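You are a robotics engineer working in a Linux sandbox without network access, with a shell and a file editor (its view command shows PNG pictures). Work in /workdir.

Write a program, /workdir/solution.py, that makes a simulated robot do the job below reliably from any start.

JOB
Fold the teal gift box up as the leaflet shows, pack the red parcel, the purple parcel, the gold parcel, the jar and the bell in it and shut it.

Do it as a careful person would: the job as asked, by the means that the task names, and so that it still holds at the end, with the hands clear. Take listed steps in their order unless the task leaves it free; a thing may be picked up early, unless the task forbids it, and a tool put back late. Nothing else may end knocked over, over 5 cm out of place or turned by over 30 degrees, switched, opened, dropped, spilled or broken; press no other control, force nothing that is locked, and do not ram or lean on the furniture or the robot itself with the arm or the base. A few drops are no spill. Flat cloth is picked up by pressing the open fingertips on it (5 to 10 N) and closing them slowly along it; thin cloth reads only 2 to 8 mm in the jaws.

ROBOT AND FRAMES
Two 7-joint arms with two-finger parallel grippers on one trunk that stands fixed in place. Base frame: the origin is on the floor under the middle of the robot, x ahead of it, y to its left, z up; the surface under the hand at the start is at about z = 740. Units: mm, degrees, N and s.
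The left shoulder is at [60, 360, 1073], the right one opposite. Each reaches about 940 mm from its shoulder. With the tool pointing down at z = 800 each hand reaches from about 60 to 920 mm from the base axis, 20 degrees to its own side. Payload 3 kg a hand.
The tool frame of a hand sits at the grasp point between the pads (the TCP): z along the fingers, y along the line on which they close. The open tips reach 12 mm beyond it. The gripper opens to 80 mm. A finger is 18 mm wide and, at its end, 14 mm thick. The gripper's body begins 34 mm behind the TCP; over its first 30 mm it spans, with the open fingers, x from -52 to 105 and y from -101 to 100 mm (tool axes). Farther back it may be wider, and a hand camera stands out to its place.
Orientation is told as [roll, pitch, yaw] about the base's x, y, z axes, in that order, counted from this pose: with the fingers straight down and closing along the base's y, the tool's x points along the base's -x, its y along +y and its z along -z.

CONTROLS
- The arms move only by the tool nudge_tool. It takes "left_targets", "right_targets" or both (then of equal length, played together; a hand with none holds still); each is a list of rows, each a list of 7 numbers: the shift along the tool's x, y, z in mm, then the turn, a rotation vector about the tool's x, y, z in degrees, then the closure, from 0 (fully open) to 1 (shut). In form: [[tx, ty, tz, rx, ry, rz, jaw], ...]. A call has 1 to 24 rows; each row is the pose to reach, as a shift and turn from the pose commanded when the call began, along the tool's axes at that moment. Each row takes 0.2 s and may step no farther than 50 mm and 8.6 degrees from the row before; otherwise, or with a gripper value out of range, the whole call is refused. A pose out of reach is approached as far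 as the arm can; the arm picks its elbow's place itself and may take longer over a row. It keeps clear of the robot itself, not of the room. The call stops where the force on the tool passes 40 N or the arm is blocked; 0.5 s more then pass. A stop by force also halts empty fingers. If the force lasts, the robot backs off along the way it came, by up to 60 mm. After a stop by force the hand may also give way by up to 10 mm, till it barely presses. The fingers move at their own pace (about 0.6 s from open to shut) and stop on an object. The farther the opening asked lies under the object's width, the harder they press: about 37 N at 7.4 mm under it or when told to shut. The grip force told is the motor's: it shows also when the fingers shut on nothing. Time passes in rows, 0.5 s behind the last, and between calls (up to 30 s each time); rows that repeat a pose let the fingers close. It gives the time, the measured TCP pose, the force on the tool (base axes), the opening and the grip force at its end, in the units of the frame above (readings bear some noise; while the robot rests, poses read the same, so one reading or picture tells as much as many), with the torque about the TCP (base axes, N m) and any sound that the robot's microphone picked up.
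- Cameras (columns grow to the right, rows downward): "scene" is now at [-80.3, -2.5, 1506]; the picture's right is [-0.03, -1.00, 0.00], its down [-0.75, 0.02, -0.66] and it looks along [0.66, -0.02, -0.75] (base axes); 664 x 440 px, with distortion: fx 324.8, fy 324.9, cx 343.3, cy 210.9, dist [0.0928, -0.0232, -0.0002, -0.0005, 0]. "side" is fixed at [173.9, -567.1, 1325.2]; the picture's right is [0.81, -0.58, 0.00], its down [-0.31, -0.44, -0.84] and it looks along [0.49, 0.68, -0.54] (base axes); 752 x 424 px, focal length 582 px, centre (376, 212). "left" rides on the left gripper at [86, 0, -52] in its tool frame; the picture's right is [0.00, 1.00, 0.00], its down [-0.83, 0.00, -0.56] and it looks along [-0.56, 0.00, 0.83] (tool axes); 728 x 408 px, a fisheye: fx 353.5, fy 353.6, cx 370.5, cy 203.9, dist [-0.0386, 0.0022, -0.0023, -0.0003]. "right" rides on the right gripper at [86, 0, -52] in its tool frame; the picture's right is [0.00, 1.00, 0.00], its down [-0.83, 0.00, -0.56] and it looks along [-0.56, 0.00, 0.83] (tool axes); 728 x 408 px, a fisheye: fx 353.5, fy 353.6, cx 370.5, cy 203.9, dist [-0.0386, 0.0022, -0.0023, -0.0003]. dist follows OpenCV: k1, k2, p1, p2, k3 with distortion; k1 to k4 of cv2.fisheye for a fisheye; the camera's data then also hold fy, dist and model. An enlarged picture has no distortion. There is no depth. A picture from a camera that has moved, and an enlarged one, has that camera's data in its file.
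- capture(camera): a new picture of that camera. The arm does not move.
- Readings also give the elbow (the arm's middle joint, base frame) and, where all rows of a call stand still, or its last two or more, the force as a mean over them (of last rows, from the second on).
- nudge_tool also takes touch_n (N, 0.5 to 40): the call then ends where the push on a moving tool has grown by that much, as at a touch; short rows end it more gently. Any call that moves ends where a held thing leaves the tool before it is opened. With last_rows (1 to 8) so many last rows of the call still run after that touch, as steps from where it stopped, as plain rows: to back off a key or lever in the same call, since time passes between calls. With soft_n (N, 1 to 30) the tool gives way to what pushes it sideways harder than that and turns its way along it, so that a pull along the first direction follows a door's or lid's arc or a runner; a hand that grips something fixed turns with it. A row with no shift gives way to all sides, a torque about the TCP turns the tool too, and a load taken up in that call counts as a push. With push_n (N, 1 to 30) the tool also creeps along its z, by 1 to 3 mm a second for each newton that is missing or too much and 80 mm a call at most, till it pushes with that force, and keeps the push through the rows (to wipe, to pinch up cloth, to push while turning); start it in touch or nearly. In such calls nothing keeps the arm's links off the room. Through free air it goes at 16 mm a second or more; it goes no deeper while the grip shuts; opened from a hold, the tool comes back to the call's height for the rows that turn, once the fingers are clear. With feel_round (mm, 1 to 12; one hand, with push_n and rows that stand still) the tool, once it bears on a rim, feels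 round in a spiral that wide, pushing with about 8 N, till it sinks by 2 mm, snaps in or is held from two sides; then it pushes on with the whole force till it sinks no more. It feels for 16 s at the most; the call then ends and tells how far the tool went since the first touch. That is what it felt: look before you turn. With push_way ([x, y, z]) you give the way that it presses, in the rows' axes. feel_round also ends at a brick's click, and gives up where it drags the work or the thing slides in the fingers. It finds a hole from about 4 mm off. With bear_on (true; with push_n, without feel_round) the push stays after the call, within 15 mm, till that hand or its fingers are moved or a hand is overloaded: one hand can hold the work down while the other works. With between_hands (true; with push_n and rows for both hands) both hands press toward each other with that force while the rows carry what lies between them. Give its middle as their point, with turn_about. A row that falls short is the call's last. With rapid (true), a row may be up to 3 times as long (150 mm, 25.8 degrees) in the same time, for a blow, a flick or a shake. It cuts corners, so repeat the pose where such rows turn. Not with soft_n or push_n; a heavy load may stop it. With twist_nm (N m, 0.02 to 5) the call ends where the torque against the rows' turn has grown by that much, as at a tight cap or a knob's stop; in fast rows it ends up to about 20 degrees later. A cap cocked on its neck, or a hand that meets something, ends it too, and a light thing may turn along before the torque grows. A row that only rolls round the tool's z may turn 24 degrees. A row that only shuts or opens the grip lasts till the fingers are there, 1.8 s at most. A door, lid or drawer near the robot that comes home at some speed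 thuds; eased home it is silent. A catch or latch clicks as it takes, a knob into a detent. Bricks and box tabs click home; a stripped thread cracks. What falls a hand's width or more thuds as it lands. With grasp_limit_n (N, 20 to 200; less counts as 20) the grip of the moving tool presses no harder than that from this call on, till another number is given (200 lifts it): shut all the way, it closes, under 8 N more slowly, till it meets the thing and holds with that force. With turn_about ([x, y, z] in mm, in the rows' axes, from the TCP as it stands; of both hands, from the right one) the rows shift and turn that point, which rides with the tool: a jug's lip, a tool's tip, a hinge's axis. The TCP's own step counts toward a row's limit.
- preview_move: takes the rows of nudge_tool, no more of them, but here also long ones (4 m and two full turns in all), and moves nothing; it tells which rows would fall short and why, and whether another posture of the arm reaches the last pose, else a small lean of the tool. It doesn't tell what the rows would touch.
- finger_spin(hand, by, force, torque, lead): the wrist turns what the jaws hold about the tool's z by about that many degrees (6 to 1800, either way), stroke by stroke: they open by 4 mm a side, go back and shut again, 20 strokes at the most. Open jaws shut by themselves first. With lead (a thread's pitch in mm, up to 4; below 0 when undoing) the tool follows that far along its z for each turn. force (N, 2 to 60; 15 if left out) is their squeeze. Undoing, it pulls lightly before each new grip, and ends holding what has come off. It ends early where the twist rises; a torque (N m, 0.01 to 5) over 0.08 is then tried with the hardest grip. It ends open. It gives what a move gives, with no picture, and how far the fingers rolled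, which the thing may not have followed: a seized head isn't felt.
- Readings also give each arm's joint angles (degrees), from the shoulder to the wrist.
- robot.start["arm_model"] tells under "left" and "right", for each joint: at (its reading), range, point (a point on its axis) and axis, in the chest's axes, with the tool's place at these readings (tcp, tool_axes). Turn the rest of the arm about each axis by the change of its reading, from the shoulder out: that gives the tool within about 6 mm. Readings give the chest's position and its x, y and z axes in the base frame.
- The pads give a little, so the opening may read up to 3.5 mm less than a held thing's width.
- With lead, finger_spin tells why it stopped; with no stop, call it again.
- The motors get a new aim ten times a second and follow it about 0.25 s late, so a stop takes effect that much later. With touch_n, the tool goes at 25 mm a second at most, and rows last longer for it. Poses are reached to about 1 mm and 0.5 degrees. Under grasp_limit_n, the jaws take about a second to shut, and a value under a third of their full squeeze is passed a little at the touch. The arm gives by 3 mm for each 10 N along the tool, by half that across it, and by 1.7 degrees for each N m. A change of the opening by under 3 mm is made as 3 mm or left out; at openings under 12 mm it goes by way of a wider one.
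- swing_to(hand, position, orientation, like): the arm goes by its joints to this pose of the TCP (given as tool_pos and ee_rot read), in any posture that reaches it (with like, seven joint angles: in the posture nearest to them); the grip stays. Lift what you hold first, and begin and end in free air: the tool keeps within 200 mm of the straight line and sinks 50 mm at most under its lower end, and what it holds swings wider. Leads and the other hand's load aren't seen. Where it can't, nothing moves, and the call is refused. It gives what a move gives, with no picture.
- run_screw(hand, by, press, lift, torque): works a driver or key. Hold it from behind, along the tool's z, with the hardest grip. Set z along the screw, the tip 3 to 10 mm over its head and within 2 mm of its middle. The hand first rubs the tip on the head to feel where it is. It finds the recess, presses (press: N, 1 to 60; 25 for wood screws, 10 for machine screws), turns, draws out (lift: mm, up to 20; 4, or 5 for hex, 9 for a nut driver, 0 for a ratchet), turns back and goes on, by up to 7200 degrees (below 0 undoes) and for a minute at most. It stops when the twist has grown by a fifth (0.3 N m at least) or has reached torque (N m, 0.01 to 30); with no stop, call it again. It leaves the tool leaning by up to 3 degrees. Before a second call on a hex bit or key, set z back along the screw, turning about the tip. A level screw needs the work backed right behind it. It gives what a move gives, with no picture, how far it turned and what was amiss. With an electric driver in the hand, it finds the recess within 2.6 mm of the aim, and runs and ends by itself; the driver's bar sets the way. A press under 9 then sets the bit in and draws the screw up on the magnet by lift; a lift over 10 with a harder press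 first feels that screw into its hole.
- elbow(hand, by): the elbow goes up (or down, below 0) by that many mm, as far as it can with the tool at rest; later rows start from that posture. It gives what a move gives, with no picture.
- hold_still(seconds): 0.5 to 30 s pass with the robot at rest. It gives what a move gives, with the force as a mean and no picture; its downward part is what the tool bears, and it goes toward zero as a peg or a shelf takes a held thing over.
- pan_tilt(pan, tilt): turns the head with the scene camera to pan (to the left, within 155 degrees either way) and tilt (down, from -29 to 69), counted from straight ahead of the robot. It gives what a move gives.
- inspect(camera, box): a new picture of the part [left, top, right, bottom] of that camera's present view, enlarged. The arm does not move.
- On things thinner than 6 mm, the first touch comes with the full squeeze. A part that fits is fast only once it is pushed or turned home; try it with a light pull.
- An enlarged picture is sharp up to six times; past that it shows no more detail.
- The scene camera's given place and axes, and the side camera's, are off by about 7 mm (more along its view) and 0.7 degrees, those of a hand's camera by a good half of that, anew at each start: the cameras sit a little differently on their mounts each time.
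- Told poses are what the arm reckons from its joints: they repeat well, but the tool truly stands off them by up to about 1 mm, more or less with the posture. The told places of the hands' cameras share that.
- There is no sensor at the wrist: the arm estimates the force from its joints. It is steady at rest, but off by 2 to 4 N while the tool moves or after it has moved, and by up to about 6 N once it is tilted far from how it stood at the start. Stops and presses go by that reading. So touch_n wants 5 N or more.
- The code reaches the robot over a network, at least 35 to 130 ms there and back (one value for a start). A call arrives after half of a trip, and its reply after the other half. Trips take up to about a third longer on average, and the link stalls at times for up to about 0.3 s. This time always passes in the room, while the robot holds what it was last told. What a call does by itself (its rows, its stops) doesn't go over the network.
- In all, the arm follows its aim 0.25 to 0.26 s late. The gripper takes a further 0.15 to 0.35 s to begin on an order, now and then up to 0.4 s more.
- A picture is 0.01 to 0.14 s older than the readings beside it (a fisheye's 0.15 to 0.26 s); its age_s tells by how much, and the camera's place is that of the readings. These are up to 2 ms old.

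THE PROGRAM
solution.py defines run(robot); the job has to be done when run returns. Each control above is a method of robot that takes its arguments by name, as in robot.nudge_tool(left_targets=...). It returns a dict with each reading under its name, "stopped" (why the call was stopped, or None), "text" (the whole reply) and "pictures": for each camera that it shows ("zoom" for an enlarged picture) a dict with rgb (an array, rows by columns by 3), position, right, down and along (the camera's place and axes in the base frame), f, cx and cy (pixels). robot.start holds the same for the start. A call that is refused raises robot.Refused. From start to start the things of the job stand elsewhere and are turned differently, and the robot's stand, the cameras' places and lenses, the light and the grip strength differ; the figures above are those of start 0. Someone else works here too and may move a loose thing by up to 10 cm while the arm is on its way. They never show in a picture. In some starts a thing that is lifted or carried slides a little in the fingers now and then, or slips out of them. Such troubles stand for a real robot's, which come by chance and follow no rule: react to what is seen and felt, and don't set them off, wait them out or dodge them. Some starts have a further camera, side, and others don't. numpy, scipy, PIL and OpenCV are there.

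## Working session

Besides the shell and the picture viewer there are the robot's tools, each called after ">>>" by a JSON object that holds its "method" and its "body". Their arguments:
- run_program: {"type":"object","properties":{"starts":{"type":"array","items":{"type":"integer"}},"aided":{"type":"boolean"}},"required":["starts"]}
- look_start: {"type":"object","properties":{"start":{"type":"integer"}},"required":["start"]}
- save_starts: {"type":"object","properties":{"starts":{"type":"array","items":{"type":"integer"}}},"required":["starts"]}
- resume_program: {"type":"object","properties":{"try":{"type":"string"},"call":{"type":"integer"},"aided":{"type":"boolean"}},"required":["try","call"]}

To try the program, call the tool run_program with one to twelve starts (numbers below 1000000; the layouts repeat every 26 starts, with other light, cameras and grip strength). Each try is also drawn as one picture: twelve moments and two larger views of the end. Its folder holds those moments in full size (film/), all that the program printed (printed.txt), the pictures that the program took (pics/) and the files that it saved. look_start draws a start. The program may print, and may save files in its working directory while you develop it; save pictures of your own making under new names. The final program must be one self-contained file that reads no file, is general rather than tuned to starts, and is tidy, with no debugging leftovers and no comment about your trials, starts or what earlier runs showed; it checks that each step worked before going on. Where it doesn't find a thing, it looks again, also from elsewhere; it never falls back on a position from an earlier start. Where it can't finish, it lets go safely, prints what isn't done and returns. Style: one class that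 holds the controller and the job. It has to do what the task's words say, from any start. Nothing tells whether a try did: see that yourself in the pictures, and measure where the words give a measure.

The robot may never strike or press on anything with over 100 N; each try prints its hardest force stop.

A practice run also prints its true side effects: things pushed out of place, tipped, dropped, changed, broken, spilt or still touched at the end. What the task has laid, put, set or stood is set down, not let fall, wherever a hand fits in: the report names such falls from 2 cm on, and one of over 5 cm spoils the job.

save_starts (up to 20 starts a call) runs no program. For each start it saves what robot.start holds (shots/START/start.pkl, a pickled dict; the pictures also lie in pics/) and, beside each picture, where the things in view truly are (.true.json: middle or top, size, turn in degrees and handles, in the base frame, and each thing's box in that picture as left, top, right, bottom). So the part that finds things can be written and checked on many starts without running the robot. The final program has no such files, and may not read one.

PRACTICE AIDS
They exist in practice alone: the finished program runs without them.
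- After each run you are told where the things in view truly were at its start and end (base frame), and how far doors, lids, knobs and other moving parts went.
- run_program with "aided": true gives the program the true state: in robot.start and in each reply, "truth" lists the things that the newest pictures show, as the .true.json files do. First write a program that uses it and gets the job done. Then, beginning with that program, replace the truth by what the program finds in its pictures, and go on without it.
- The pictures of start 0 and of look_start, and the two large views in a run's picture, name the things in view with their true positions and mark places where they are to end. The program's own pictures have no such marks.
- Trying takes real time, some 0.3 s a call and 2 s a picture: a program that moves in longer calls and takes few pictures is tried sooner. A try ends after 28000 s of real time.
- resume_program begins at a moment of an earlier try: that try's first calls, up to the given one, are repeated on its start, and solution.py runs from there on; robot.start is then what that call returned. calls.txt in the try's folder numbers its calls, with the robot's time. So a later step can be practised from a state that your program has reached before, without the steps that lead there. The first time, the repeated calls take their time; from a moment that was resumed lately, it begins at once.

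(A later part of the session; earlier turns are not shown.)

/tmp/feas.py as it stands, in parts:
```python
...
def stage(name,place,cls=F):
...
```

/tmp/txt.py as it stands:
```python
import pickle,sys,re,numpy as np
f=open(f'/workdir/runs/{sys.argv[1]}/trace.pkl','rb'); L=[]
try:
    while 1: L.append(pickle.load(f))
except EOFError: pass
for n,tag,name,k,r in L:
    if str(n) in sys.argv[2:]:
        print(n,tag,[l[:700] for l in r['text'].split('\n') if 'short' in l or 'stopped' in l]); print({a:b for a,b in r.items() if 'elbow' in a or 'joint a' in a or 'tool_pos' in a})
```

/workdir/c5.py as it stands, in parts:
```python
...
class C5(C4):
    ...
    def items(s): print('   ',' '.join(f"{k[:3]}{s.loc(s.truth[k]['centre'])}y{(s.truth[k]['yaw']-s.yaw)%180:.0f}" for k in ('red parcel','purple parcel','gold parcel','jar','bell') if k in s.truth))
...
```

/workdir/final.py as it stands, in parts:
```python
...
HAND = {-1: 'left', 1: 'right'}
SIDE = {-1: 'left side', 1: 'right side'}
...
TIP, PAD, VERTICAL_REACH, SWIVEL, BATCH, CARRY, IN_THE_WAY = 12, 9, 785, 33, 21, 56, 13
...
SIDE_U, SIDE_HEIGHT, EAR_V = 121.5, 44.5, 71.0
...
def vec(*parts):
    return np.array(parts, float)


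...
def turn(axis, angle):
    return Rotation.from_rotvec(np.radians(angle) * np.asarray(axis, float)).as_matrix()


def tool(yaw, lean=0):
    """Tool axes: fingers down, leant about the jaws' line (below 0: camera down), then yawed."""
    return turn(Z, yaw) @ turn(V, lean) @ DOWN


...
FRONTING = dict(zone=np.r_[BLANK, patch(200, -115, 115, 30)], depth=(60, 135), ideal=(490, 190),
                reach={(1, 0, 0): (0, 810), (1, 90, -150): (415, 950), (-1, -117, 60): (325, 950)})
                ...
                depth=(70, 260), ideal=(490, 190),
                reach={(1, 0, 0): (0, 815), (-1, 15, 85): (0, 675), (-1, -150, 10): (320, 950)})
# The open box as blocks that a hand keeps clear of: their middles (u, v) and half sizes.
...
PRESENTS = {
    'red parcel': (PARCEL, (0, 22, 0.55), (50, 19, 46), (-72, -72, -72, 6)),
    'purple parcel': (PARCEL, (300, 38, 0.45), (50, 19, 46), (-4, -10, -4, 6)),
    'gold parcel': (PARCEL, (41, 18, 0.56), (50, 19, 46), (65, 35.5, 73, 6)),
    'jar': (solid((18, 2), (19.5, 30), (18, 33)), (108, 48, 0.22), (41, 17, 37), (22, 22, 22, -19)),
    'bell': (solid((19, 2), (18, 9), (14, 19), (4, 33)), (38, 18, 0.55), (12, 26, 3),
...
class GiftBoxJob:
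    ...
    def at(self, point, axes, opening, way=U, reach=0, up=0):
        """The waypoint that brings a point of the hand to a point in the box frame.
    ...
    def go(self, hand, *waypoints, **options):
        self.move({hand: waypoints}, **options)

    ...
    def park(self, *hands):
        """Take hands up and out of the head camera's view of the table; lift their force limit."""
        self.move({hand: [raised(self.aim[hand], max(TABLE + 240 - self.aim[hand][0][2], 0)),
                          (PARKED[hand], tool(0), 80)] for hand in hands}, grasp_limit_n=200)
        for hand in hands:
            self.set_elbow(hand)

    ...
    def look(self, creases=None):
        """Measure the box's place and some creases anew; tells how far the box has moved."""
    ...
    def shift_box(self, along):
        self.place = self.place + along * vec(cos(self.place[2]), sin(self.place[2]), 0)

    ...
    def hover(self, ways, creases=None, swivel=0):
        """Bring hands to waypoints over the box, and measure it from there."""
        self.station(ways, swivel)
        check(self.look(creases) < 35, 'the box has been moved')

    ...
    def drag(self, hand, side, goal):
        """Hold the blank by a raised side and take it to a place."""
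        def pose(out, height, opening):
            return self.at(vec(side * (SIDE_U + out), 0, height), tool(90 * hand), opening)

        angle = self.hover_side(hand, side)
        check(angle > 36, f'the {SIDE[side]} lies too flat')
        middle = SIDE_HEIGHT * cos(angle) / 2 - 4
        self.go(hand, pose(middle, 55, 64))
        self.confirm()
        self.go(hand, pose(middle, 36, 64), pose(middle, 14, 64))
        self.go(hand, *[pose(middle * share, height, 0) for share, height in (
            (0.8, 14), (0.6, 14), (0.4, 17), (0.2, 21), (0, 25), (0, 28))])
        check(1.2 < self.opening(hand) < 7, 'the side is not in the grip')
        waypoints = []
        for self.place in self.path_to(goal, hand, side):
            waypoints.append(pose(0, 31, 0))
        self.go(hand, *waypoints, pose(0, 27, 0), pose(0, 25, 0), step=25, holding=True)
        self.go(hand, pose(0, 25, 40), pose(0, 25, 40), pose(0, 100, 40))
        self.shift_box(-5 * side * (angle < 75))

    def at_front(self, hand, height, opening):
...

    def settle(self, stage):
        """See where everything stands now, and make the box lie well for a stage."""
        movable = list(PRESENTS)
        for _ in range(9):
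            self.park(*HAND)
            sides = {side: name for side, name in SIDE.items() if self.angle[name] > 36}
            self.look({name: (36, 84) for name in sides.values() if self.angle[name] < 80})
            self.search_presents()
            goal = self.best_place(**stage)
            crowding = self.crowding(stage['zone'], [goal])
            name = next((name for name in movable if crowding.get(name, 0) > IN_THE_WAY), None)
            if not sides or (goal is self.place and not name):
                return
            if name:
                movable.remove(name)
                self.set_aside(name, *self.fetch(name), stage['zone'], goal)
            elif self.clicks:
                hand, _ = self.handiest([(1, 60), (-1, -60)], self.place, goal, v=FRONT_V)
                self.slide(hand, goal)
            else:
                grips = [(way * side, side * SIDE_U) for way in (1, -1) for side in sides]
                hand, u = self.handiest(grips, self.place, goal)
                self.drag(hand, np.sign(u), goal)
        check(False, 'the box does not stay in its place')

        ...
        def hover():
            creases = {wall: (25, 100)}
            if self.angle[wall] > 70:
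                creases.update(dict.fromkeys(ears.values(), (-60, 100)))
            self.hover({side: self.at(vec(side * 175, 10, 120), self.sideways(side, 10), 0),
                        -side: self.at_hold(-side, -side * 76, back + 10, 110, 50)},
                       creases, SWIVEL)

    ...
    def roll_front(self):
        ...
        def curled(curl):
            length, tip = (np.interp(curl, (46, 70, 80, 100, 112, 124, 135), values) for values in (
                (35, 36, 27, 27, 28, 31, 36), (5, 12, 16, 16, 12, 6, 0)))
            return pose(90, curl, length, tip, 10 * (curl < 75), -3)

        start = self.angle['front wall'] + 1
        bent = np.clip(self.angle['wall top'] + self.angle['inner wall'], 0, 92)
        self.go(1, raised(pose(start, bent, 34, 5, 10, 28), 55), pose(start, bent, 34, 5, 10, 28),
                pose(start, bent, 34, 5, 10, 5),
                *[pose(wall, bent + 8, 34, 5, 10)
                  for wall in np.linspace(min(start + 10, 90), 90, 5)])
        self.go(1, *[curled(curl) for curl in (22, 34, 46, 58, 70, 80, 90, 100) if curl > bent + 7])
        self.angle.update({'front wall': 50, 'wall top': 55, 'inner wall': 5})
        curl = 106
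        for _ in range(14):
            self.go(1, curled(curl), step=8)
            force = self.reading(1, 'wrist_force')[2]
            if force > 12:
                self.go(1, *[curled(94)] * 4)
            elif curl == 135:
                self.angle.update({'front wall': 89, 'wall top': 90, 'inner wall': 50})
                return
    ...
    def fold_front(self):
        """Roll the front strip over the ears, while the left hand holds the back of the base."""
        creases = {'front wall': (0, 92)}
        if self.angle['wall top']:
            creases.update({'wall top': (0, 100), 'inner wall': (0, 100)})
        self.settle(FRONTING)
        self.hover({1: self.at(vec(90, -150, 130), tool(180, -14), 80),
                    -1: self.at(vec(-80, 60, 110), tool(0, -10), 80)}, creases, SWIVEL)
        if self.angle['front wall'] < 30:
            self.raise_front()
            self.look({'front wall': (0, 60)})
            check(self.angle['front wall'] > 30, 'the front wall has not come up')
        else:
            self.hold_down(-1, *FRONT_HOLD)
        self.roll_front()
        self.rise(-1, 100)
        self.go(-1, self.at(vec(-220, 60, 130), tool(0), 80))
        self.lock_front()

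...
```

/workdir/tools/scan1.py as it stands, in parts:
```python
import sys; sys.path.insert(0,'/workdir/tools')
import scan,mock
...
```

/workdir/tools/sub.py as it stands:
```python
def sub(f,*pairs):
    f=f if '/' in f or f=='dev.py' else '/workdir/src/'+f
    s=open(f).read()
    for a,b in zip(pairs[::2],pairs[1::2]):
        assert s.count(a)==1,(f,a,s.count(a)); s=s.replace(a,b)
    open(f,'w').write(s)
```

View /workdir/runs/110_start13/film.png

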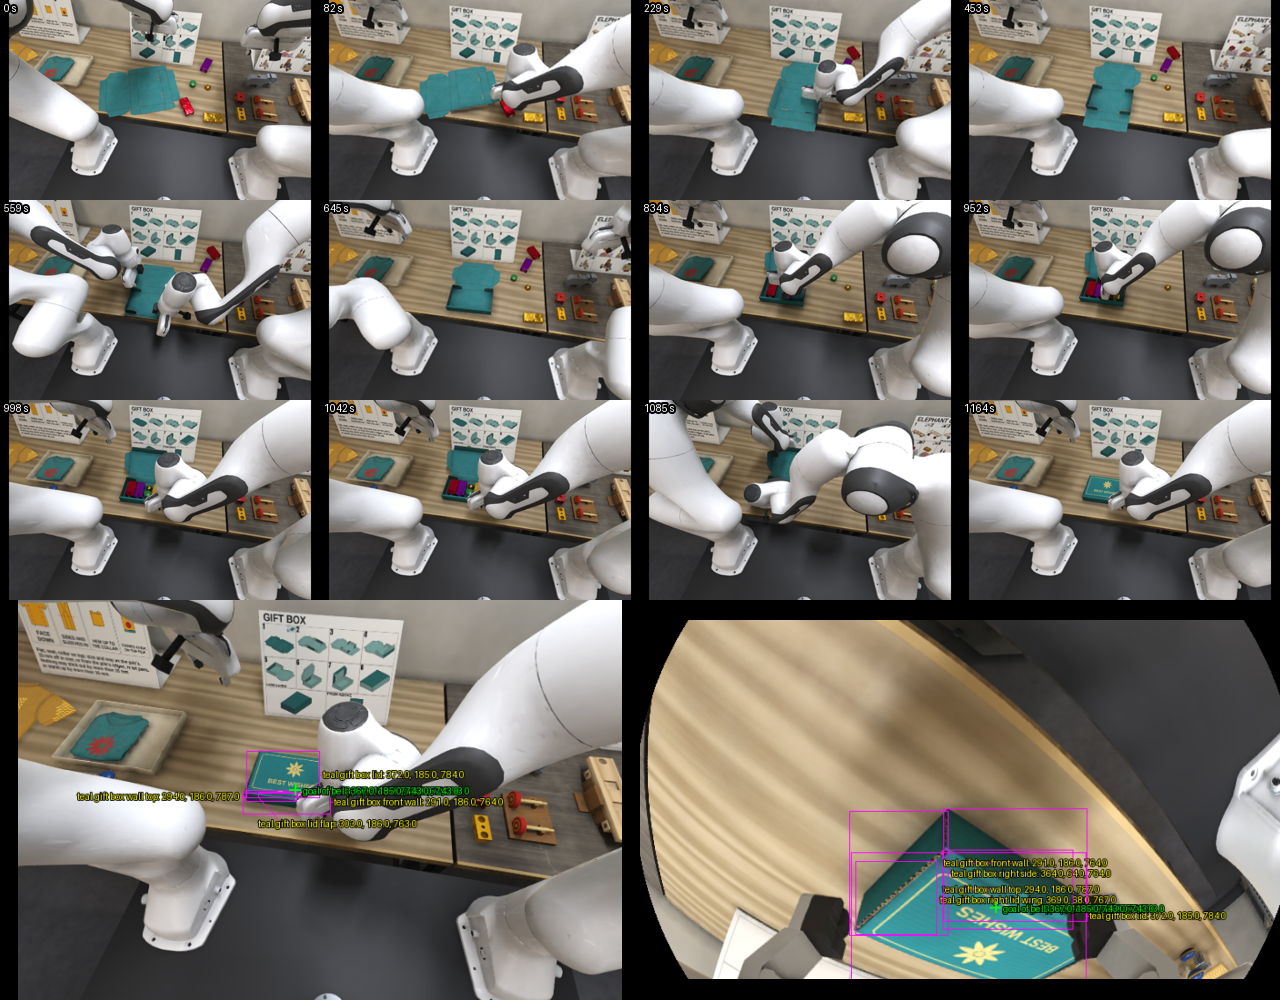

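```bash
cd /workdir; sed -n '/^#286 /,/^#293 /p' runs/110_start13/full.txt | cut -c1-200; sed -n '/^#333 /,/^#346 /p' runs/110_start13/full.txt | cut -c1-200;  sed -n '/^#365 /,/^#378 /p' runs/110_start13/full.txt | cut -c1-200; python /tmp/txt.py 110_start13 291 662 663; grep -E 'roll_front' runs/108_start21/full.txt | cut -c1-170
```

```text
#286 t488 raise_front:1123 R(29 -146 134) F(-0 0 -2) w79.6 g0 q(12 23 65 141 -82 36 52) LB89 LS92 IW1 BW0 WT1 LW1 FW44 LF90 RF89
  #287 look (314 152 -91) d(0 1 -0) sh0.52 err(-0.5 -0.4 -0.5) FW46/44
#290 t491 roll_front:1145 R(33 -100 96) F(-2 -3 1) w36.1 g0 q(5 36 59 138 -78 26 37) LB89 IW5 WT6 LS92 FW91 BW0 RF90 LW1 LF90
#291 t493 roll_front:1149 R(33 -71 78) F(3 -1 8) w36.8 g1 q(11 34 52 135 -92 30 48) LB89 IW10 WT41 FW90 LS92 RF91 BW-0 LW1 RS87
  #291 roll_front:1149 STOP stopped in row 7 (right hand): the force on the tool passed its limit at 52 N (the readings are from after the stop); the commanded pose is 
!! fold_front: stopped in row 7 (right hand): the force on the tool passed its limit at 52 N (the readings are from after the stop); the commanded pose is now the measured one
#292 t496 back_off:656 L(-93 71 134) F(0 -0 1) w79.6 g0 q(-98 25 107 163 -46 33 -38) WT43 IW10 FW91 RF90 LB89 RS87 LF91 LS92 BW0
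#293 t498 back_off:656 R(44 -82 191) F(-1 1 -1) w42.0 g0 q(-18 15 85 144 -58 26 24) LB89 LS92 IW1 WT20 LF90 BW0 FW50 RF89 LW1
#333 t562 hold_down:996 L(-55 83 67) F(2 -1 1) w79.6 g0 q(-52 22 63 158 -59 22 -23) LB89 BW-0 IW1 LS92 RF89 LID0 WT20 LW1 FW50
  #334 conf (303 153 -90) d(-0 -0 0) sh0.24 err(-1.3 11.7 0.0) 
#338 t565 hold_down:998 L(-55 82 15) F(-3 -2 30) w79.6 g0 q(-35 31 44 152 -78 21 -9) LB89 BW0 LID0 LS92 IW1 LW1 RF89 WT20 RB88
  #339 conf (303 153 -90) d(0 0 -0) sh0.19 err(-1.0 12.1 -0.4) 
#343 t569 roll_front:1145 R(33 -100 96) F(-1 -2 -0) w37.0 g0 q(5 36 60 138 -78 27 38) LB89 IW2 BW0 WT25 FW90 RF90 LID0 LS92 LW1
#344 t571 roll_front:1149 R(32 -64 68) F(-0 -0 4) w37.4 g1 q(13 36 51 134 -94 30 49) IW8 WT66 LB89 FW90 BW0 RF90 LID-0 LS92 RS88
  #344 roll_front:1149 STOP stopped in row 8 (right hand): the force on the tool passed its limit at 50 N (the readings are from after the stop); the commanded pose is 
!! fold_front: stopped in row 8 (right hand): the force on the tool passed its limit at 50 N (the readings are from after the stop); the commanded pose is now the measured one
#345 t574 back_off:656 L(-55 83 134) F(0 -0 -0) w79.6 g0 q(-87 24 102 161 -46 34 -33) IW8 WT66 FW90 RF90 RS88 LB89 LF91 BW0 RB88
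#346 t577 back_off:656 R(43 -76 184) F(-0 -1 -0) w45.4 g0 q(-13 14 80 144 -59 24 25) LB89 IW1 BW-0 LS92 WT35 FW52 RF89 LID-0 LF90
291 roll_front:1149 ['stopped in row 7 (right hand): the force on the tool passed its limit at 52 N (the readings are from after the stop); the commanded pose is now the measured one']
{'left_tool_pos': [385.1, 244.2, 755.3], 'left_joint angles': [-40.4, 29.4, 42.5, 153.8, -79.5, 19.5, -12.5], 'left_elbow': [255.1, 453.2, 1317.9], 'right_tool_pos': [242.1, 119.9, 817.7], 'right_joint angles': [11.4, 34.5, 52.5, 135.1, -91.6, 30.3, 48.2], 'right_elbow': [263.1, -252.1, 1305.1]}
662 tip_lid:1593 ['right hand out of reach, approached as far as the arm can: row 6 (row 6: the arm would meet the other arm; short by 4.0 mm and 1.0 degrees)']
{'left_tool_pos': [472.5, 381.9, 1032.1], 'left_joint angles': [-4.3, -20.7, 1.2, 146.7, 0.6, 53.8, -33.5], 'left_elbow': [26.1, 356.0, 1398.0], 'right_tool_pos': [259.1, 237.0, 848.1], 'right_joint angles': [66.8, 31.0, 8.3, 111.3, -41.6, 39.4, 106.1], 'right_elbow': [141.0, -141.0, 1302.0]}
663 back_off:656 ['right hand out of reach, approached as far as the arm can: row 4 (row 4: the arm would meet the other arm; short by 17.0 mm and 0.0 degrees)']
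{'left_tool_pos': [472.7, 381.6, 1032.1], 'left_joint angles': [-4.3, -20.7, 1.2, 146.7, 0.6, 53.8, -33.5], 'left_elbow': [26.1, 356.0, 1398.0], 'right_tool_pos': [259.1, 237.0, 850.2], 'right_joint angles': [66.7, 30.8, 8.3, 111.4, -41.5, 39.5, 105.8], 'right_elbow': [141.0, -142.0, 1303.0]}
#204 t314 roll_front:1114 R(33 -101 96) F(-0 -2 -2) w37.0 g0 q(9 47 46 110 -54 30 -3) LB90 IW4 BW0 WT6 FW90 RF90 LS92 LID0 LW1
#205 t316 roll_front:1118 R(32 -62 52) F(-0 -2 7) w37.3 g0 q(20 49 32 105 -70 23 9) WT88 IW11 FW91 LB90 BW0 RF107 LS92 RS92 LID-0
#206 t317 roll_front:1122 R(32 -62 52) F(2 -4 12) w37.2 g0 q(18 49 34 104 -68 24 7) WT89 IW11 FW91 LB90 BW0 RF107 LS92 RS92 LID-0
#207 t318 roll_front:1122 R(32 -62 52) F(3 -3 17) w37.4 g0 q(17 50 35 104 -65 25 4) WT89 IW11 FW91 LB90 BW0 RF107 LS92 RS92 LID-0
#208 t319 roll_front:1125 R(32 -61 53) F(0 -2 2) w37.1 g0 q(20 49 32 105 -70 23 9) WT89 IW8 FW91 LB90 BW0 RF101 LS92 RS92 LID-0
#209 t320 roll_front:1122 R(32 -61 50) F(4 -2 18) w37.3 g0 q(15 52 37 104 -61 26 -0) WT93 IW14 FW91 LB90 BW0 RF100 LS92 RS92 LID-0
#210 t322 roll_front:1125 R(32 -61 53) F(-1 0 2) w37.3 g0 q(20 48 31 105 -69 23 9) WT91 IW7 FW91 LB90 BW0 RF90 LS92 RS92 LID-0
#211 t323 roll_front:1122 R(32 -61 44) F(3 -1 9) w37.3 g0 q(14 54 39 103 -57 27 -4) WT99 IW20 FW91 LB90 BW0 RF90 LS92 RS92 LID-0
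#212 t323 roll_front:1122 R(32 -59 40) F(0 1 8) w37.4 g0 q(12 56 41 102 -54 29 -8) WT99 IW29 FW91 LB90 BW0 RF90 LS92 RS92 LID-0
#213 t324 roll_front:1122 R(32 -59 36) F(2 4 5) w37.6 g1 q(10 58 43 100 -51 31 -12) IW34 WT99 FW91 LB90 BW0 RF90 LS92 RS92 LID-0
```

```bash
cd /workdir; sed -n '/^#293 /,/^#365 /p' runs/110_start13/log.txt | cut -c1-200; sed -n '/^#358 /,/^#380 /p;/  #358 /,/^#380 /p' runs/110_start13/full.txt | sed 's/ q([^)]*)//g'| cut -c1-130; ls runs/110_start13/pics | head -60 | tr '\n' ' '
```

```text
#293 t498 fold_front 
  #298 look (364 147 -87) d(8 50 3) sh0.36 err(-0.0 20.3 -0.2) 
  place (312 152 -90) margin 18 edge 207
  #304 look (364 147 -87) d(-0 0 0) sh0.25 err(-0.2 20.4 0.0) RS91/87
  #308 conf (364 147 -87) d(0 -0 0) sh0.21 err(-0.0 20.3 0.0) 
  #318 look (320 153 -90) d(-1 7 -0) sh0.33 err(-0.8 28.8 -0.2) 
  stay (320 153 -90) margin 11 edge 207
  #326 look (303 153 -90) d(-0 -17 0) sh0.25 err(-1.1 11.8 -0.1) FW54/50
  #334 conf (303 153 -90) d(-0 -0 0) sh0.24 err(-1.3 11.7 0.0) 
  #339 conf (303 153 -90) d(0 0 -0) sh0.19 err(-1.0 12.1 -0.4) 
  #344 roll_front:1149 STOP stopped in row 8 (right hand): the force on the tool passed its limit at 50 N (the readings are from after the stop); the commanded pose is 
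!! fold_front: stopped in row 8 (right hand): the force on the tool passed its limit at 50 N (the readings are from after the stop); the commanded pose is now the measured one
#346 t577 fold_front 
  #351 look (313 150 -88) d(3 10 2) sh0.62 err(-0.4 0.6 0.2) 
  stay (313 150 -88) margin 14 edge 207
  #358 look (312 151 -88) d(-0 -0 -0) sh0.52 err(-0.7 0.4 0.0) FW43/52
  #362 conf (312 151 -88) d(-0 -0 0) sh0.25 err(-1.1 0.2 0.1) 
  #370 conf (312 150 -88) d(0 0 -0) sh0.25 err(-0.4 0.5 -0.1) 
  #387 lock_front:1169 STOP stopped in row 5 (right hand): the held thing left the tool; the commanded pose is now the measured one
#395 t640 fold_lid 
  #400 look (314 150 -88) d(0 2 0) sh0.78 err(-0.5 1.0 0.1) 
  place (312 200 -90) margin 17 edge 207
  #405 look (312 151 -88) d(-1 -2 -0) sh0.60 err(-1.1 -0.6 -0.0) 
  #408 conf (313 151 -88) d(0 0 0) sh0.68 err(-0.9 -0.3 0.0) 
  #416 look (314 199 -90) d(1 2 0) sh0.87 err(-0.6 1.2 0.2) 
  stay (314 199 -90) margin 16 edge 207
  #423 look (312 199 -90) d(-1 -2 0) sh0.64 err(-1.4 -0.6 0.2) 
  #427 conf (313 199 -90) d(-0 0 0) sh0.73 err(-1.4 -0.5 0.3) 
  #455 look (359 199 -90) d(0 -3 -0) sh0.57 err(-1.2 0.1 0.2) BW41/40 FL61/59 LW51/52 RW49/52
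#457 t770 pack_presents 
  #461 look (359 199 -90) d(0 0 0) sh0.52 err(-0.7 0.2 0.4) 
  stay (359 199 -90) margin 25 edge 207
  #474 look (360 199 -89) d(0 0 0) sh0.36 err(-0.7 0.6 0.5) 
  #479 look (357 200 -89) d(-2 -2 0) sh0.38 err(-2.5 -1.9 0.7) 
  #499 look (359 200 -90) d(1 2 -0) sh0.34 err(-0.9 0.5 0.3) 
  #504 look (357 200 -90) d(-0 -2 -0) sh0.38 err(-1.1 -1.9 0.3) 
!! pack_presents: the gold parcel has been moved
#537 t896 pack_presents 
  #539 look (359 200 -90) d(0 2 -0) sh0.54 err(-1.0 0.2 0.3) 
  stay (359 200 -90) margin 26 edge 207
  #552 look (360 200 -89) d(0 1 0) sh0.35 err(-0.7 0.8 0.6) 
  #557 look (358 200 -90) d(-0 -2 -1) sh0.42 err(-0.9 -1.4 0.1) 
  #577 look (359 200 -90) d(-0 2 0) sh0.33 err(-0.9 0.5 0.2) 
  #582 look (359 200 -90) d(0 -0 0) sh0.34 err(-0.8 0.1 0.3) 
  #602 look (359 200 -90) d(-0 0 0) sh0.37 err(-0.9 0.4 0.3) 
  #607 look (359 200 -90) d(0 0 0) sh0.38 err(-0.8 0.5 0.4) 
#616 t994 shut 
  #624 conf (359 200 -90) d(-0 -0 0) sh0.54 err(-1.2 0.3 0.3) 
  #626 shut? False BW37/40 LID5/0 FL/59
  #630 look (359 200 -90) d(0 0 0) sh0.57 err(-1.0 0.4 0.4) 
  place (372 192 -90) margin 16 edge 207
  #636 look (358 201 -90) d(-1 -1 -0) sh0.55 err(-1.8 -0.7 0.2) 
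  #640 conf (359 201 -90) d(-0 0 -0) sh0.60 err(-1.8 -0.3 0.2) 
  #649 look (373 192 -90) d(0 1 -0) sh0.54 err(-0.5 0.1 -0.0) 
  stay (373 192 -90) margin 16 edge 207
  #659 conf (373 192 -90) d(-0 -0 0) sh0.50 err(-0.6 -0.2 0.0) 
  #661 shut? False BW37/40 LID4/0 FL/59
  #662 tip_lid:1593 STOP  short by 4.0 mm and 1.0 degrees)
!! shut: a pose is out of reach
  #663 back_off:656 STOP  short by 17.0 mm and 0.0 degrees)
#663 t1050 shut 
  #670 conf (373 192 -90) d(0 0 0) sh0.51 err(-0.6 -0.1 0.0) 
  #672 shut? False BW37/40 LID5/0 FL/59
  #676 look (373 191 -90) d(0 0 0) sh0.56 err(-0.5 -0.1 0.0) 
  stay (373 191 -90) margin 16 edge 207
  #686 conf (373 192 -90) d(0 -0 0) sh0.52 err(-0.5 -0.2 0.0) 
  #688 shut? False BW37/40 LID5/0 FL/59
  #691 conf (372 192 -90) d(-1 -1 0) sh0.32 err(-1.1 -0.2 -0.0) 
  #703 look (374 192 -90) d(-0 1 0) sh0.71 err(-1.0 0.7 0.2) LID37/36
  #712 look (370 187 -90) d(3 -4 -0) sh0.69 err(-0.7 -0.1 0.1) LID70/67
  #735 conf (366 186 -91) d(-0 0 0) sh0.64 err(-1.1 1.4 -0.9) 
  #737 shut? True BW88/87 LID102/95 FL/85
end #737 t1159
  #358 look (312 151 -88) d(-0 -0 -0) sh0.52 err(-0.7 0.4 0.0) FW43/52
#361 t609 hold_down:996 L(-54 82 68) F(1 -1 1) w79.6 g0 LB89 BW-0 LS92 IW1 LID-0 RF89 WT35 LW1 RB88
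  #362 conf (312 151 -88) d(-0 -0 0) sh0.25 err(-1.1 0.2 0.1) 
#369 t612 hold_down:998 L(-55 82 15) F(-4 -0 29) w79.6 g0 LB89 BW0 LS92 LID0 IW1 LW1 RF89 WT35 RB88
  #370 conf (312 150 -88) d(0 0 -0) sh0.25 err(-0.4 0.5 -0.1) 
#377 t616 roll_front:1145 R(33 -100 97) F(-3 -1 1) w37.4 g0 LB89 IW1 BW0 WT38 FW77 RF89 LS92 LID0 LW1
#378 t619 roll_front:1149 R(33 -62 48) F(1 -2 7) w37.6 g0 WT95 IW10 FW91 LB89 BW0 RF90 LS92 RS90 LID0
#379 t619 roll_front:1153 R(33 -62 46) F(0 -2 8) w37.4 g0 WT97 IW11 FW91 LB89 BW0 RF90 LS92 RS90 LID0
#380 t620 roll_front:1153 R(33 -62 45) F(1 -1 10) w37.6 g1 WT99 IW14 FW91 LB89 BW0 RF90 LS92 RS90 LID0
284_right.json 284_right.png 289_zoom.json 289_zoom.png 290_scene.json 290_scene.png 294_zoom.json 294_zoom.png 295_right.json 295_right.png 297_zoom.json 297_zoom.png 298_right.json 298_right.png 307_zoom.json 307_zoom.png 308_scene.json 308_scene.png 314_zoom.json 314_zoom.png 315_left.json 315_left.png 316_right.json 316_right.png 318_zoom.json 318_zoom.png 319_left.json 319_left.png 320_right.json 320_right.png 328_zoom.json 328_zoom.png 329_left.json 329_left.png 330_right.json 330_right.png 340_zoom.json 340_zoom.png 341_scene.json 341_scene.png 342_zoom.json 342_zoom.png 343_scene.json 343_scene.png 346_zoom.json 346_zoom.png 347_right.json 347_right.png 348_scene.json 348_scene.png 350_zoom.json 350_zoom.png 351_right.json 351_right.png 352_scene.json 352_scene.png 360_zoom.json 360_zoom.png 361_scene.json 361_scene.png 
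```

```bash
cd /workdir; cat src/c_see.py; ls tools; cat tools/rp.py | head -60
```

```text
    # ------------------------------------------------------------------ cameras

    def camera(self, view):
        """A view's place and axes (as rows), corrected for how the camera sits on its mount."""
        axes = np.array([view['right'], view['down'], view['along']], float)
        error = self.mount[view['camera']]
        return view['position'] + error[:3] @ axes, turn(error[3:], -1) @ axes

    def project(self, view, points):
        origin, axes = self.camera(view)
        x, y, z = np.moveaxis((points - origin) @ axes.T, -1, 0)
        k = view.get('dist')
        if view.get('model') == 'fisheye':
            radius = np.hypot(x, y) + 1e-9
            off = np.minimum(np.arctan2(radius, z), 1.5)
            gain = off * np.polyval([*k[::-1], 1], off * off) / radius
            x, y = x * gain, y * gain
        else:
            x, y = np.clip(np.array([x, y]) / np.maximum(z, 1), -1.4, 1.4)
            if k is not None:
                r2 = x * x + y * y
                gain = 1 + r2 * (k[0] + r2 * (k[1] + r2 * k[4]))
                x, y = (x * gain + 2 * k[2] * x * y + k[3] * (r2 + 2 * x * x),
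                        y * gain + 2 * k[3] * x * y + k[2] * (r2 + 2 * y * y))
        return np.stack([view['f'] * x + view['cx'],
                         view.get('fy', view['f']) * y + view['cy']], -1)

    def sample(self, view, image, points):
        """The image's values at a two-dimensional array of points in the room."""
        pixels = self.project(view, points).astype(np.float32)
        return cv2.remap(image, pixels, None, cv2.INTER_LINEAR)

    def as_view(self, camera, picture):
        """A picture with its true colours and two measures of teal: a contrast and a share."""
        colour = np.float32(picture['rgb'] * self.tint[camera])
        red, green, blue = np.moveaxis(cv2.GaussianBlur(colour, (0, 0), 0.6), -1, 0)
        contrast = np.minimum(green, blue) - red
        return dict(picture, camera=camera, colour=colour,
                    teal=np.dstack([contrast, contrast / (green + 25)]))

    def balance(self, camera):
        """A new view, from whose most teal part, the blank, the camera's colour cast is learnt."""
        view = self.take(camera)
        share = cv2.blur(view['teal'][..., 1], (9, 9))
        tint = TEAL / np.median(view['rgb'][share > np.percentile(share, 99.3) - 0.07], 0)
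        self.tint[camera] = np.clip(tint / tint[1], 0.7, 1.4)
        return self.as_view(camera, view)

    def take(self, camera, points=None):
        """A new view; with points, enlarged to show just these."""
        if points is None:
            return self.as_view(camera, self.robot.capture(camera=camera)['pictures'][camera])
        pixels = self.project(self.overview, points)
        size = vec(*self.overview['rgb'].shape[1::-1])
        low, high = np.maximum(pixels.min(0) - 12, 0), np.minimum(pixels.max(0) + 12, size)
        reply = self.robot.inspect(camera=camera, box=[int(c) for c in (*low, *high)])
        return self.as_view(camera, reply['pictures']['zoom'])

    def cover(self, view, gain, bodies):
        """The sum of a gain image over the picture of some convex bodies."""
        hulls = [cv2.convexHull(np.int32(self.project(view, body) * 16)) for body in bodies]
        corners = np.vstack(hulls)[:, 0] // 16
        low = np.maximum(corners.min(0) - 2, 0)
        part = gain[low[1]:max(corners[:, 1].max() + 3, 0), low[0]:max(corners[:, 0].max() + 3, 0)]
        if not part.size:
            return 0.0
        mask = np.zeros(part.shape, np.uint8)
        for hull in hulls:
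            cv2.fillConvexPoly(mask, np.int32(hull - 16 * low), 1, shift=4)
        return float((part * mask).sum())

    @staticmethod
    def climb(score, guess, steps):
        """The (x, y, yaw) near a guess that scores best."""
        simplex = guess + np.vstack([np.zeros(3), np.diag(steps)])
        best = minimize(lambda place: -score(place), guess, method='Nelder-Mead', options=dict(
            initial_simplex=simplex, xatol=0.2, fatol=np.inf, maxfev=150))
        return best.x

    # ------------------------------------------------------------------ seeing the box

    def frames(self, place, angle):
        """For each panel, the turn and shift that take it from the flat blank into the room."""
        frames = {None: (turn(Z, place[2]), vec(place[0], place[1], TABLE + 1.5))}
        for name, (parent, _) in PANELS.items():
            axes, shift = frames[parent]
            start, end = self.outline[name][:2]
            fold = turn(unit(end - start), angle[name])
            frames[name] = axes @ fold, shift + axes @ (start - fold @ start)
        return frames

    def panels(self, place):
        frames = self.frames(place, self.angle)
        return [ring @ frames[name][0].T + frames[name][1] for name, ring in self.outline.items()]

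    def within(self, name, points):
        ring = self.outline[name]
        inward = np.cross(Z, np.roll(ring, -1, 0) - ring)
        return (points @ inward.T >= (ring * inward).sum(1)).all(-1)

    def sample_rim(self):
        """Points along the panels' edges: panel, place, outward way, and whether it is a cut."""
        rim = []
        for index, (name, ring) in enumerate(self.outline.items()):
            for start, end in zip(ring, np.roll(ring, -1, 0)):
                count = int(np.linalg.norm(end - start) / 6)
                outward = unit(np.cross(end - start, Z))
                for point in np.linspace(start, end, count + 1, endpoint=False)[1:]:
                    cut = not any(self.within(other, point + outward) for other in PANELS)
                    rim.append((index, point, outward, cut))
        return [np.array(column) for column in zip(*rim)]

    def edges(self, view, frames):
        """Where a view should show teal ending: panel, point and the way out of the teal."""
        index, flat, outward, cut = self.rim
        origin = self.camera(view)[0]
        axes, shifts = (np.array([frames[name][i] for name in PANELS])[index] for i in (0, 1))
        points = np.einsum('nij,nj->ni', axes, flat) + shifts
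        outward = np.einsum('nij,nj->ni', axes, outward)
        facing = (unit(origin - points) * axes[..., 2]).sum(1)
        points += 1.5 * np.sign(facing)[:, None] * axes[..., 2]
        back = unit(origin - points)
        across = unit(np.cross(np.cross(axes[..., 2], outward), back))
        across *= np.sign((across * outward).sum(1))[:, None]
        hidden, backed = np.zeros((2, len(points)), bool)
        for number, name in enumerate(PANELS):
            panel_axes, shift = frames[name]
            eye = (origin - shift) @ panel_axes
            for offset, flags in ((-2.0, hidden), (3.0, backed)):
                ray = (points + offset * across - origin) @ panel_axes
                reach = -eye[2] / np.where(ray[:, 2], ray[:, 2], 1e-9)
                hit = self.within(name, eye + reach[:, None] * ray) & (index != number)
                flags |= hit & (reach > 0) & ((reach < 1) | (flags is backed))
        lined = cut & ((outward * back).sum(1) > 0.4)
        pixels = self.project(view, points)
        shown = ((pixels > 0) & (pixels < view['rgb'].shape[1::-1])).all(1)
        seen = shown & ~hidden & (lined | ~backed) & (abs(facing) > 0.2)
        return index[seen], points[seen], across[seen]

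    def offsets(self, view, points, across, radius):
        """How far out from each point the teal truly ends; nan where it doesn't nearby."""
        steps = np.arange(-radius - 2, radius + 2.1, 0.5)
        profile = self.sample(view, view['teal'],
                              points[:, None] + steps[:, None] * across[:, None])
        contrast, share = np.moveaxis(profile, -1, 0)
        drop = contrast[:, 2:-6] + contrast[:, 3:-5] - contrast[:, 5:-3] - contrast[:, 6:-2]
        inner, outer = share[:, :-8], np.minimum(share[:, 7:-1], share[:, 8:])
        ends = (inner > 0.25) & (outer < np.minimum(inner - 0.2, 0.3)) & (outer != 0)
        ends[:, 1:-1] &= (drop[:, 1:-1] >= drop[:, :-2]) & (drop[:, 1:-1] > drop[:, 2:])
        ends[:, [0, -1]] = False
        best = np.where(ends, abs(steps[4:-4]), np.inf).argmin(1).clip(1, drop.shape[1] - 2)
        rows = np.arange(len(points))
        before, peak, after = (drop[rows, best + i] for i in (-1, 0, 1))
        fine = 0.25 * (after - before) / np.maximum(2 * peak - before - after, 1e-3)
        return np.where(ends[rows, best], steps[4:-4][best] + fine, np.nan)

    def moves_with(self, name):
        """For each panel, whether it turns with this panel's crease."""
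        moving = {None: False}
        for other, (parent, _) in PANELS.items():
            moving[other] = other == name or moving[parent]
        return np.array([moving[other] for other in PANELS])

    def fit(self, views, free, radii, mounts=False, ignored=()):
        """Fit the box's place, the free creases and, if asked, the cameras' mounts to the edges."""
        cameras = list(self.mount) if mounts else []
        spread = vec(50, 50, 20, *[12] * len(free), *[5, 5, 5, 0.5, 0.5, 0.5] * len(cameras))
        moved = np.r_[np.zeros(3 + len(free)), *(self.mount[camera] for camera in cameras)]
        trusted = sum(map(self.moves_with, ignored), np.zeros(len(PANELS))) == 0
        for radius in radii:
            frames = self.frames(self.place, self.angle)
            normal, pull = np.diag(spread ** -2), -moved * spread ** -2
            found, expected = np.zeros((2, len(PANELS)))
            for view in views:
                index, points, across = self.edges(view, frames)
                gap = self.offsets(view, points, across, radius)
                np.add.at(found, index, abs(gap) < 1.5)
                np.add.at(expected, index, 1)

                def swing(pivot):
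                    return np.radians(np.cross(points - pivot, across))

                slopes = [across[:, :2], swing(frames[None][1])[:, 2]]
                for name in free:
                    axes, shift = frames[name]
                    start, end = self.outline[name][:2] @ axes.T + shift
                    slopes.append(swing(start) @ unit(end - start) * self.moves_with(name)[index])
                origin, axes = self.camera(view)
                slopes += [-np.c_[across @ axes.T, swing(origin) @ axes.T] * (view['camera'] == c)
                           for c in cameras]
                slopes = np.column_stack(slopes)
                weight = np.nan_to_num(0.3 / (1 + (3 * gap / radius) ** 2) ** 2) * trusted[index]
                normal += slopes.T * weight @ slopes
                pull += slopes.T * weight @ np.nan_to_num(gap)
            step = np.linalg.solve(normal, pull)
            moved += step
            self.place = self.place + step[:3]
            for name, change in zip(free, step[3:]):
                self.angle[name] += change
            for camera, change in zip(cameras, step[3 + len(free):].reshape(-1, 6)):
                self.mount[camera] += change
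        self.support = dict(zip(PANELS, found))
        return found.sum(), expected.sum()

    def search_box(self, view, *guesses):
        """From some lists of guesses, the place where the box covers most teal and least wood."""
        gain = np.interp(view['teal'][..., 1], (-0.25, -0.1, 0.2, 0.35), (-1, -0.2, -0.2, 1))

        def score(place):
            return self.cover(view, gain, self.panels(place))

        return max((self.climb(score, max(places, key=score), (15, 15, 5)) for places in guesses),
                   key=score)

build.py
cl.py
cl2.py
clear.py
dry.py
dry1.py
edge.json
ortho.py
rp.py
scan.py
scan1.py
sub.py
summ.py
tr.py
"""Offline replay helpers: load(run, look_n) -> job, views ; draw(job, views) -> image"""
import sys,glob,pickle,os,re
sys.path.insert(0,'/workdir')
import numpy as np, cv2, importlib
import final
from final import *
np.set_printoptions(precision=1,suppress=True,linewidth=200)
def folder(run):
    a,b=run.split('_'); return f'/workdir/runs/{int(a):03d}_start{b}'
class R0:
    start=pickle.load(open(sorted(glob.glob('/workdir/shots/*/start.pkl'))[0],'rb'))
def pics(run):
    d=folder(run); ns=[int(x) for x in open(d+'/views.txt').read().split()]
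    ps=[p for p in sorted(glob.glob(d+'/pics/*.png'),key=lambda p:int(os.path.basename(p).split('_')[0])) if not os.path.basename(p).startswith('000')]
    return dict(zip(ns,ps))
J0=GiftBoxJob(R0)
def view(run,n,P=None,j=J0):
    P=P or pics(run); v=pickle.load(open(f'{folder(run)}/view_{n}.pkl','rb'))
    v['rgb']=cv2.imread(P[n])[...,::-1].copy(); return j.as_view(v['camera'],v)
def load(run,n):
    P=pics(run); j=GiftBoxJob(R0)
    j.place,j.angle,j.mount,creases,truth,*t=pickle.load(open(f'{folder(run)}/look_{n}.pkl','rb'))
    if t: J0.tint=j.tint=t[0]
    views=[view(run,n,P)]; k=n+1
    while k in P and re.search('left|right',os.path.basename(P[k])): views.append(view(run,k,P)); k+=1
    return j,views,creases,truth
def draw(j,views,name,scale=1):
    out=[]
    for v in views:
        im=np.ascontiguousarray(v['rgb'][...,::-1]); fr=j.frames(j.place,j.angle)
        idx,p,a=j.edges(v,fr); g=j.offsets(v,p,a,3); px=j.project(v,p)
        for q,x in zip(px,g): cv2.circle(im,tuple(int(c) for c in q),2,(0,255,0) if abs(x)<1.5 else (0,0,255),-1)
        cv2.putText(im,f"{(abs(g)<1.5).sum()}/{len(g)}",(5,20),0,0.7,(255,255,255),2)
        out.append(cv2.resize(im,None,fx=408*scale/im.shape[0],fy=408*scale/im.shape[0],interpolation=cv2.INTER_AREA))
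    im=np.hstack(out)
    if name: cv2.imwrite(name,im)
    return im
if __name__=='__main__':
    rows=[]
    for a in sys.argv[1:]:
        run,n=a.split(':'); j,views,creases,truth=load(run,int(n)); sh=j.match_box(views,creases or {}); print(a,sh,j.place,{k:round(v) for k,v in j.angle.items() if k in('back wall','lid','flap','left wing','right wing')})
        rows.append(draw(j,views,None,0.8))
    W=max(r.shape[1] for r in rows); cv2.imwrite('/workdir/view/rp.png',np.vstack([np.pad(r,((0,0),(0,W-r.shape[1]),(0,0))) for r in rows]))
```

```bash
cd /workdir; export OMP_NUM_THREADS=1 OPENBLAS_NUM_THREADS=1
python - <<'E'
import sys; sys.path.insert(0,'/workdir/tools')
from sub import sub
sub('f_place.py','''        """Hold the blank by a raised side and take it to a place."""
        def pose(out, height, opening):
            return self.at(vec(side * (SIDE_U + out), 0, height), tool(90 * hand), opening)
''','''        """Hold the blank by a raised side and take it to a place; leave an upright side upright."""
        def pose(out, height, opening, inward=0):
            bend = turn(V, -side * inward)
            return self.at(side * SIDE_U * U + bend @ vec(side * out, 0, height),
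                           bend @ tool(90 * hand), opening)
''','''        self.go(hand, pose(0, 25, 40), pose(0, 25, 40), pose(0, 100, 40))
        self.shift_box(-5 * side * (angle < 75))
''','''        inward = 14 * (angle > 75)
        if inward:
            self.go(hand, pose(0, 24, 0, inward), swing=4, holding=True)
        self.go(hand, *[pose(0, 25, 40, inward)] * 2, pose(0, 100, 40))
        self.shift_box(-5 * side * (not inward))
''','''    def settle(self, stage):
        """See where everything stands now, and make the box lie well for a stage."""
        movable = list(PRESENTS)
        for _ in range(9):
            self.park(*HAND)
            sides = {side: name for side, name in SIDE.items() if self.angle[name] > 36}
            self.look({name: (36, 84) for name in sides.values() if self.angle[name] < 80})
''','''    def settle(self, stage, creases=None):
        """See where everything stands now, and make the box lie well for a stage."""
        movable = list(PRESENTS)
        for _ in range(9):
            self.park(*HAND)
            sides = {side: name for side, name in SIDE.items() if self.angle[name] > 36}
            self.look(creases or {name: (36, 84) for name in sides.values()
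                                  if self.angle[name] < 80})
''')
sub('h_front.py','''        self.go(1, *[curled(curl) for curl in (22, 34, 46, 58, 70, 80, 90, 100) if curl > bent + 7])
        self.angle.update({'front wall': 50, 'wall top': 55, 'inner wall': 5})
''','''        self.angle.update({'front wall': 50, 'wall top': 30, 'inner wall': 3})
        self.go(1, *[curled(curl) for curl in (22, 34, 46, 58, 70, 80, 90, 100) if curl > bent + 7])
        self.angle['wall top'] = 55
''','''        creases = {'front wall': (0, 92)}
        if self.angle['wall top']:
            creases.update({'wall top': (0, 100), 'inner wall': (0, 100)})
        self.settle(FRONTING)
        self.hover({1: self.at(vec(90, -150, 130), tool(180, -14), 80),
                    -1: self.at(vec(-80, 60, 110), tool(0, -10), 80)}, creases, SWIVEL)
''','''        creases = {'front wall': (0, 92)}
        if self.angle['wall top']:
            creases.update({'wall top': (0, 100), 'inner wall': (0, 100)})
        self.settle(FRONTING, creases if self.angle['front wall'] else None)
        self.hover({1: self.at(vec(90, -150, 130), tool(180, -14), 80),
                    -1: self.at(vec(-80, 60, 110), tool(0, -10), 80)}, creases, SWIVEL)
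''')
sub('a_head.py','''(-1, 15, 85): (0, 675), (-1, -150, 10): (320, 950)})''','''(-1, 15, 85): (0, 675), (-1, -150, 10): (320, 950),
                       (-1, -50, -100): (285, 950)})''')
E
python tools/build.py; awk 'length>100' final.py; python /tmp/p13.py 13 | cut -c1-330; python tools/dry.py 3 25 16
printf "import sys; sys.path.insert(0,'/workdir')\nfrom dev import *\ndef run(robot): start(robot)\n" > solution.py
```

```text
207.66842231354187 -276.0 {'left side': (array([ 208., 1001.,    0.]), array([900., 500.,  60.]), 0), 'leaflet': (array([834., 136.,  -1.]), array([203., 215., 270.]), 0.35)}
path 1 -1.0 [394. 174.  19.] [323. 120. -90.]
path 1 1.0 [323. 105. -90.] [323. 120. -90.]
fold_ear 1049 (53, 0, (2, 'rj7'), 24) r[120. -67.  36.] q[  1.  32.  49. 146. -64.  26. 107.]
path 1 1.0 [323. 125. -90.] [ 308.  208. -120.]
drag 849 (209, 0, (0, 'rj7'), 12) r[122.  -0.  37.] q[ 42.  28.  22. 135. -29.  22. 119.]
hover_side 971 (205, 0, (1, 'rj7'), 8) r[135.  -0. 117.] q[ 16.  19.  49. 139. -28.  31. 118.]
path 1 1.0 [ 308.  208. -120.] [318. 168. -90.]
fold_wing 1293 (96, 0, (26, 'rj6'), 45) r[133. 151. 124.] q[ 36.  28.  12. 116. 112.   5. -89.]
['R[322 120]m-13', 'r>red [ 748 -204]', 'R[322 120]m-3', 'r>jar[508 -96]', 'R[322 120]m11', 'path m11', 'R[322 120]m11', 'r[ 307  208 -120]m15', 'path m22', 'F[317 168]m17', 'sw1:16', 'sw1:0', 'path m19', 'L[317 192]m17', 'l>gold[ 340 -108]', 'S[377 120]m15'] {'settle': (24, 'leaflet'), 'hover_side': (53, 'gold'), 'rock': (32, '
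3 t626 sw34 edge 315 R[444 248]m15 path m25 R[444 248]m15 push_side[gap6]
25 t643 sw37 edge 360 R[455 328]m15 path m27 R[455 328]m15 P[510 216]m18 push_side[gap8]
16 t623 sw32 edge 364 R[484 280]m15 path m19 R[484 280]m15 push_side[gap8]
```

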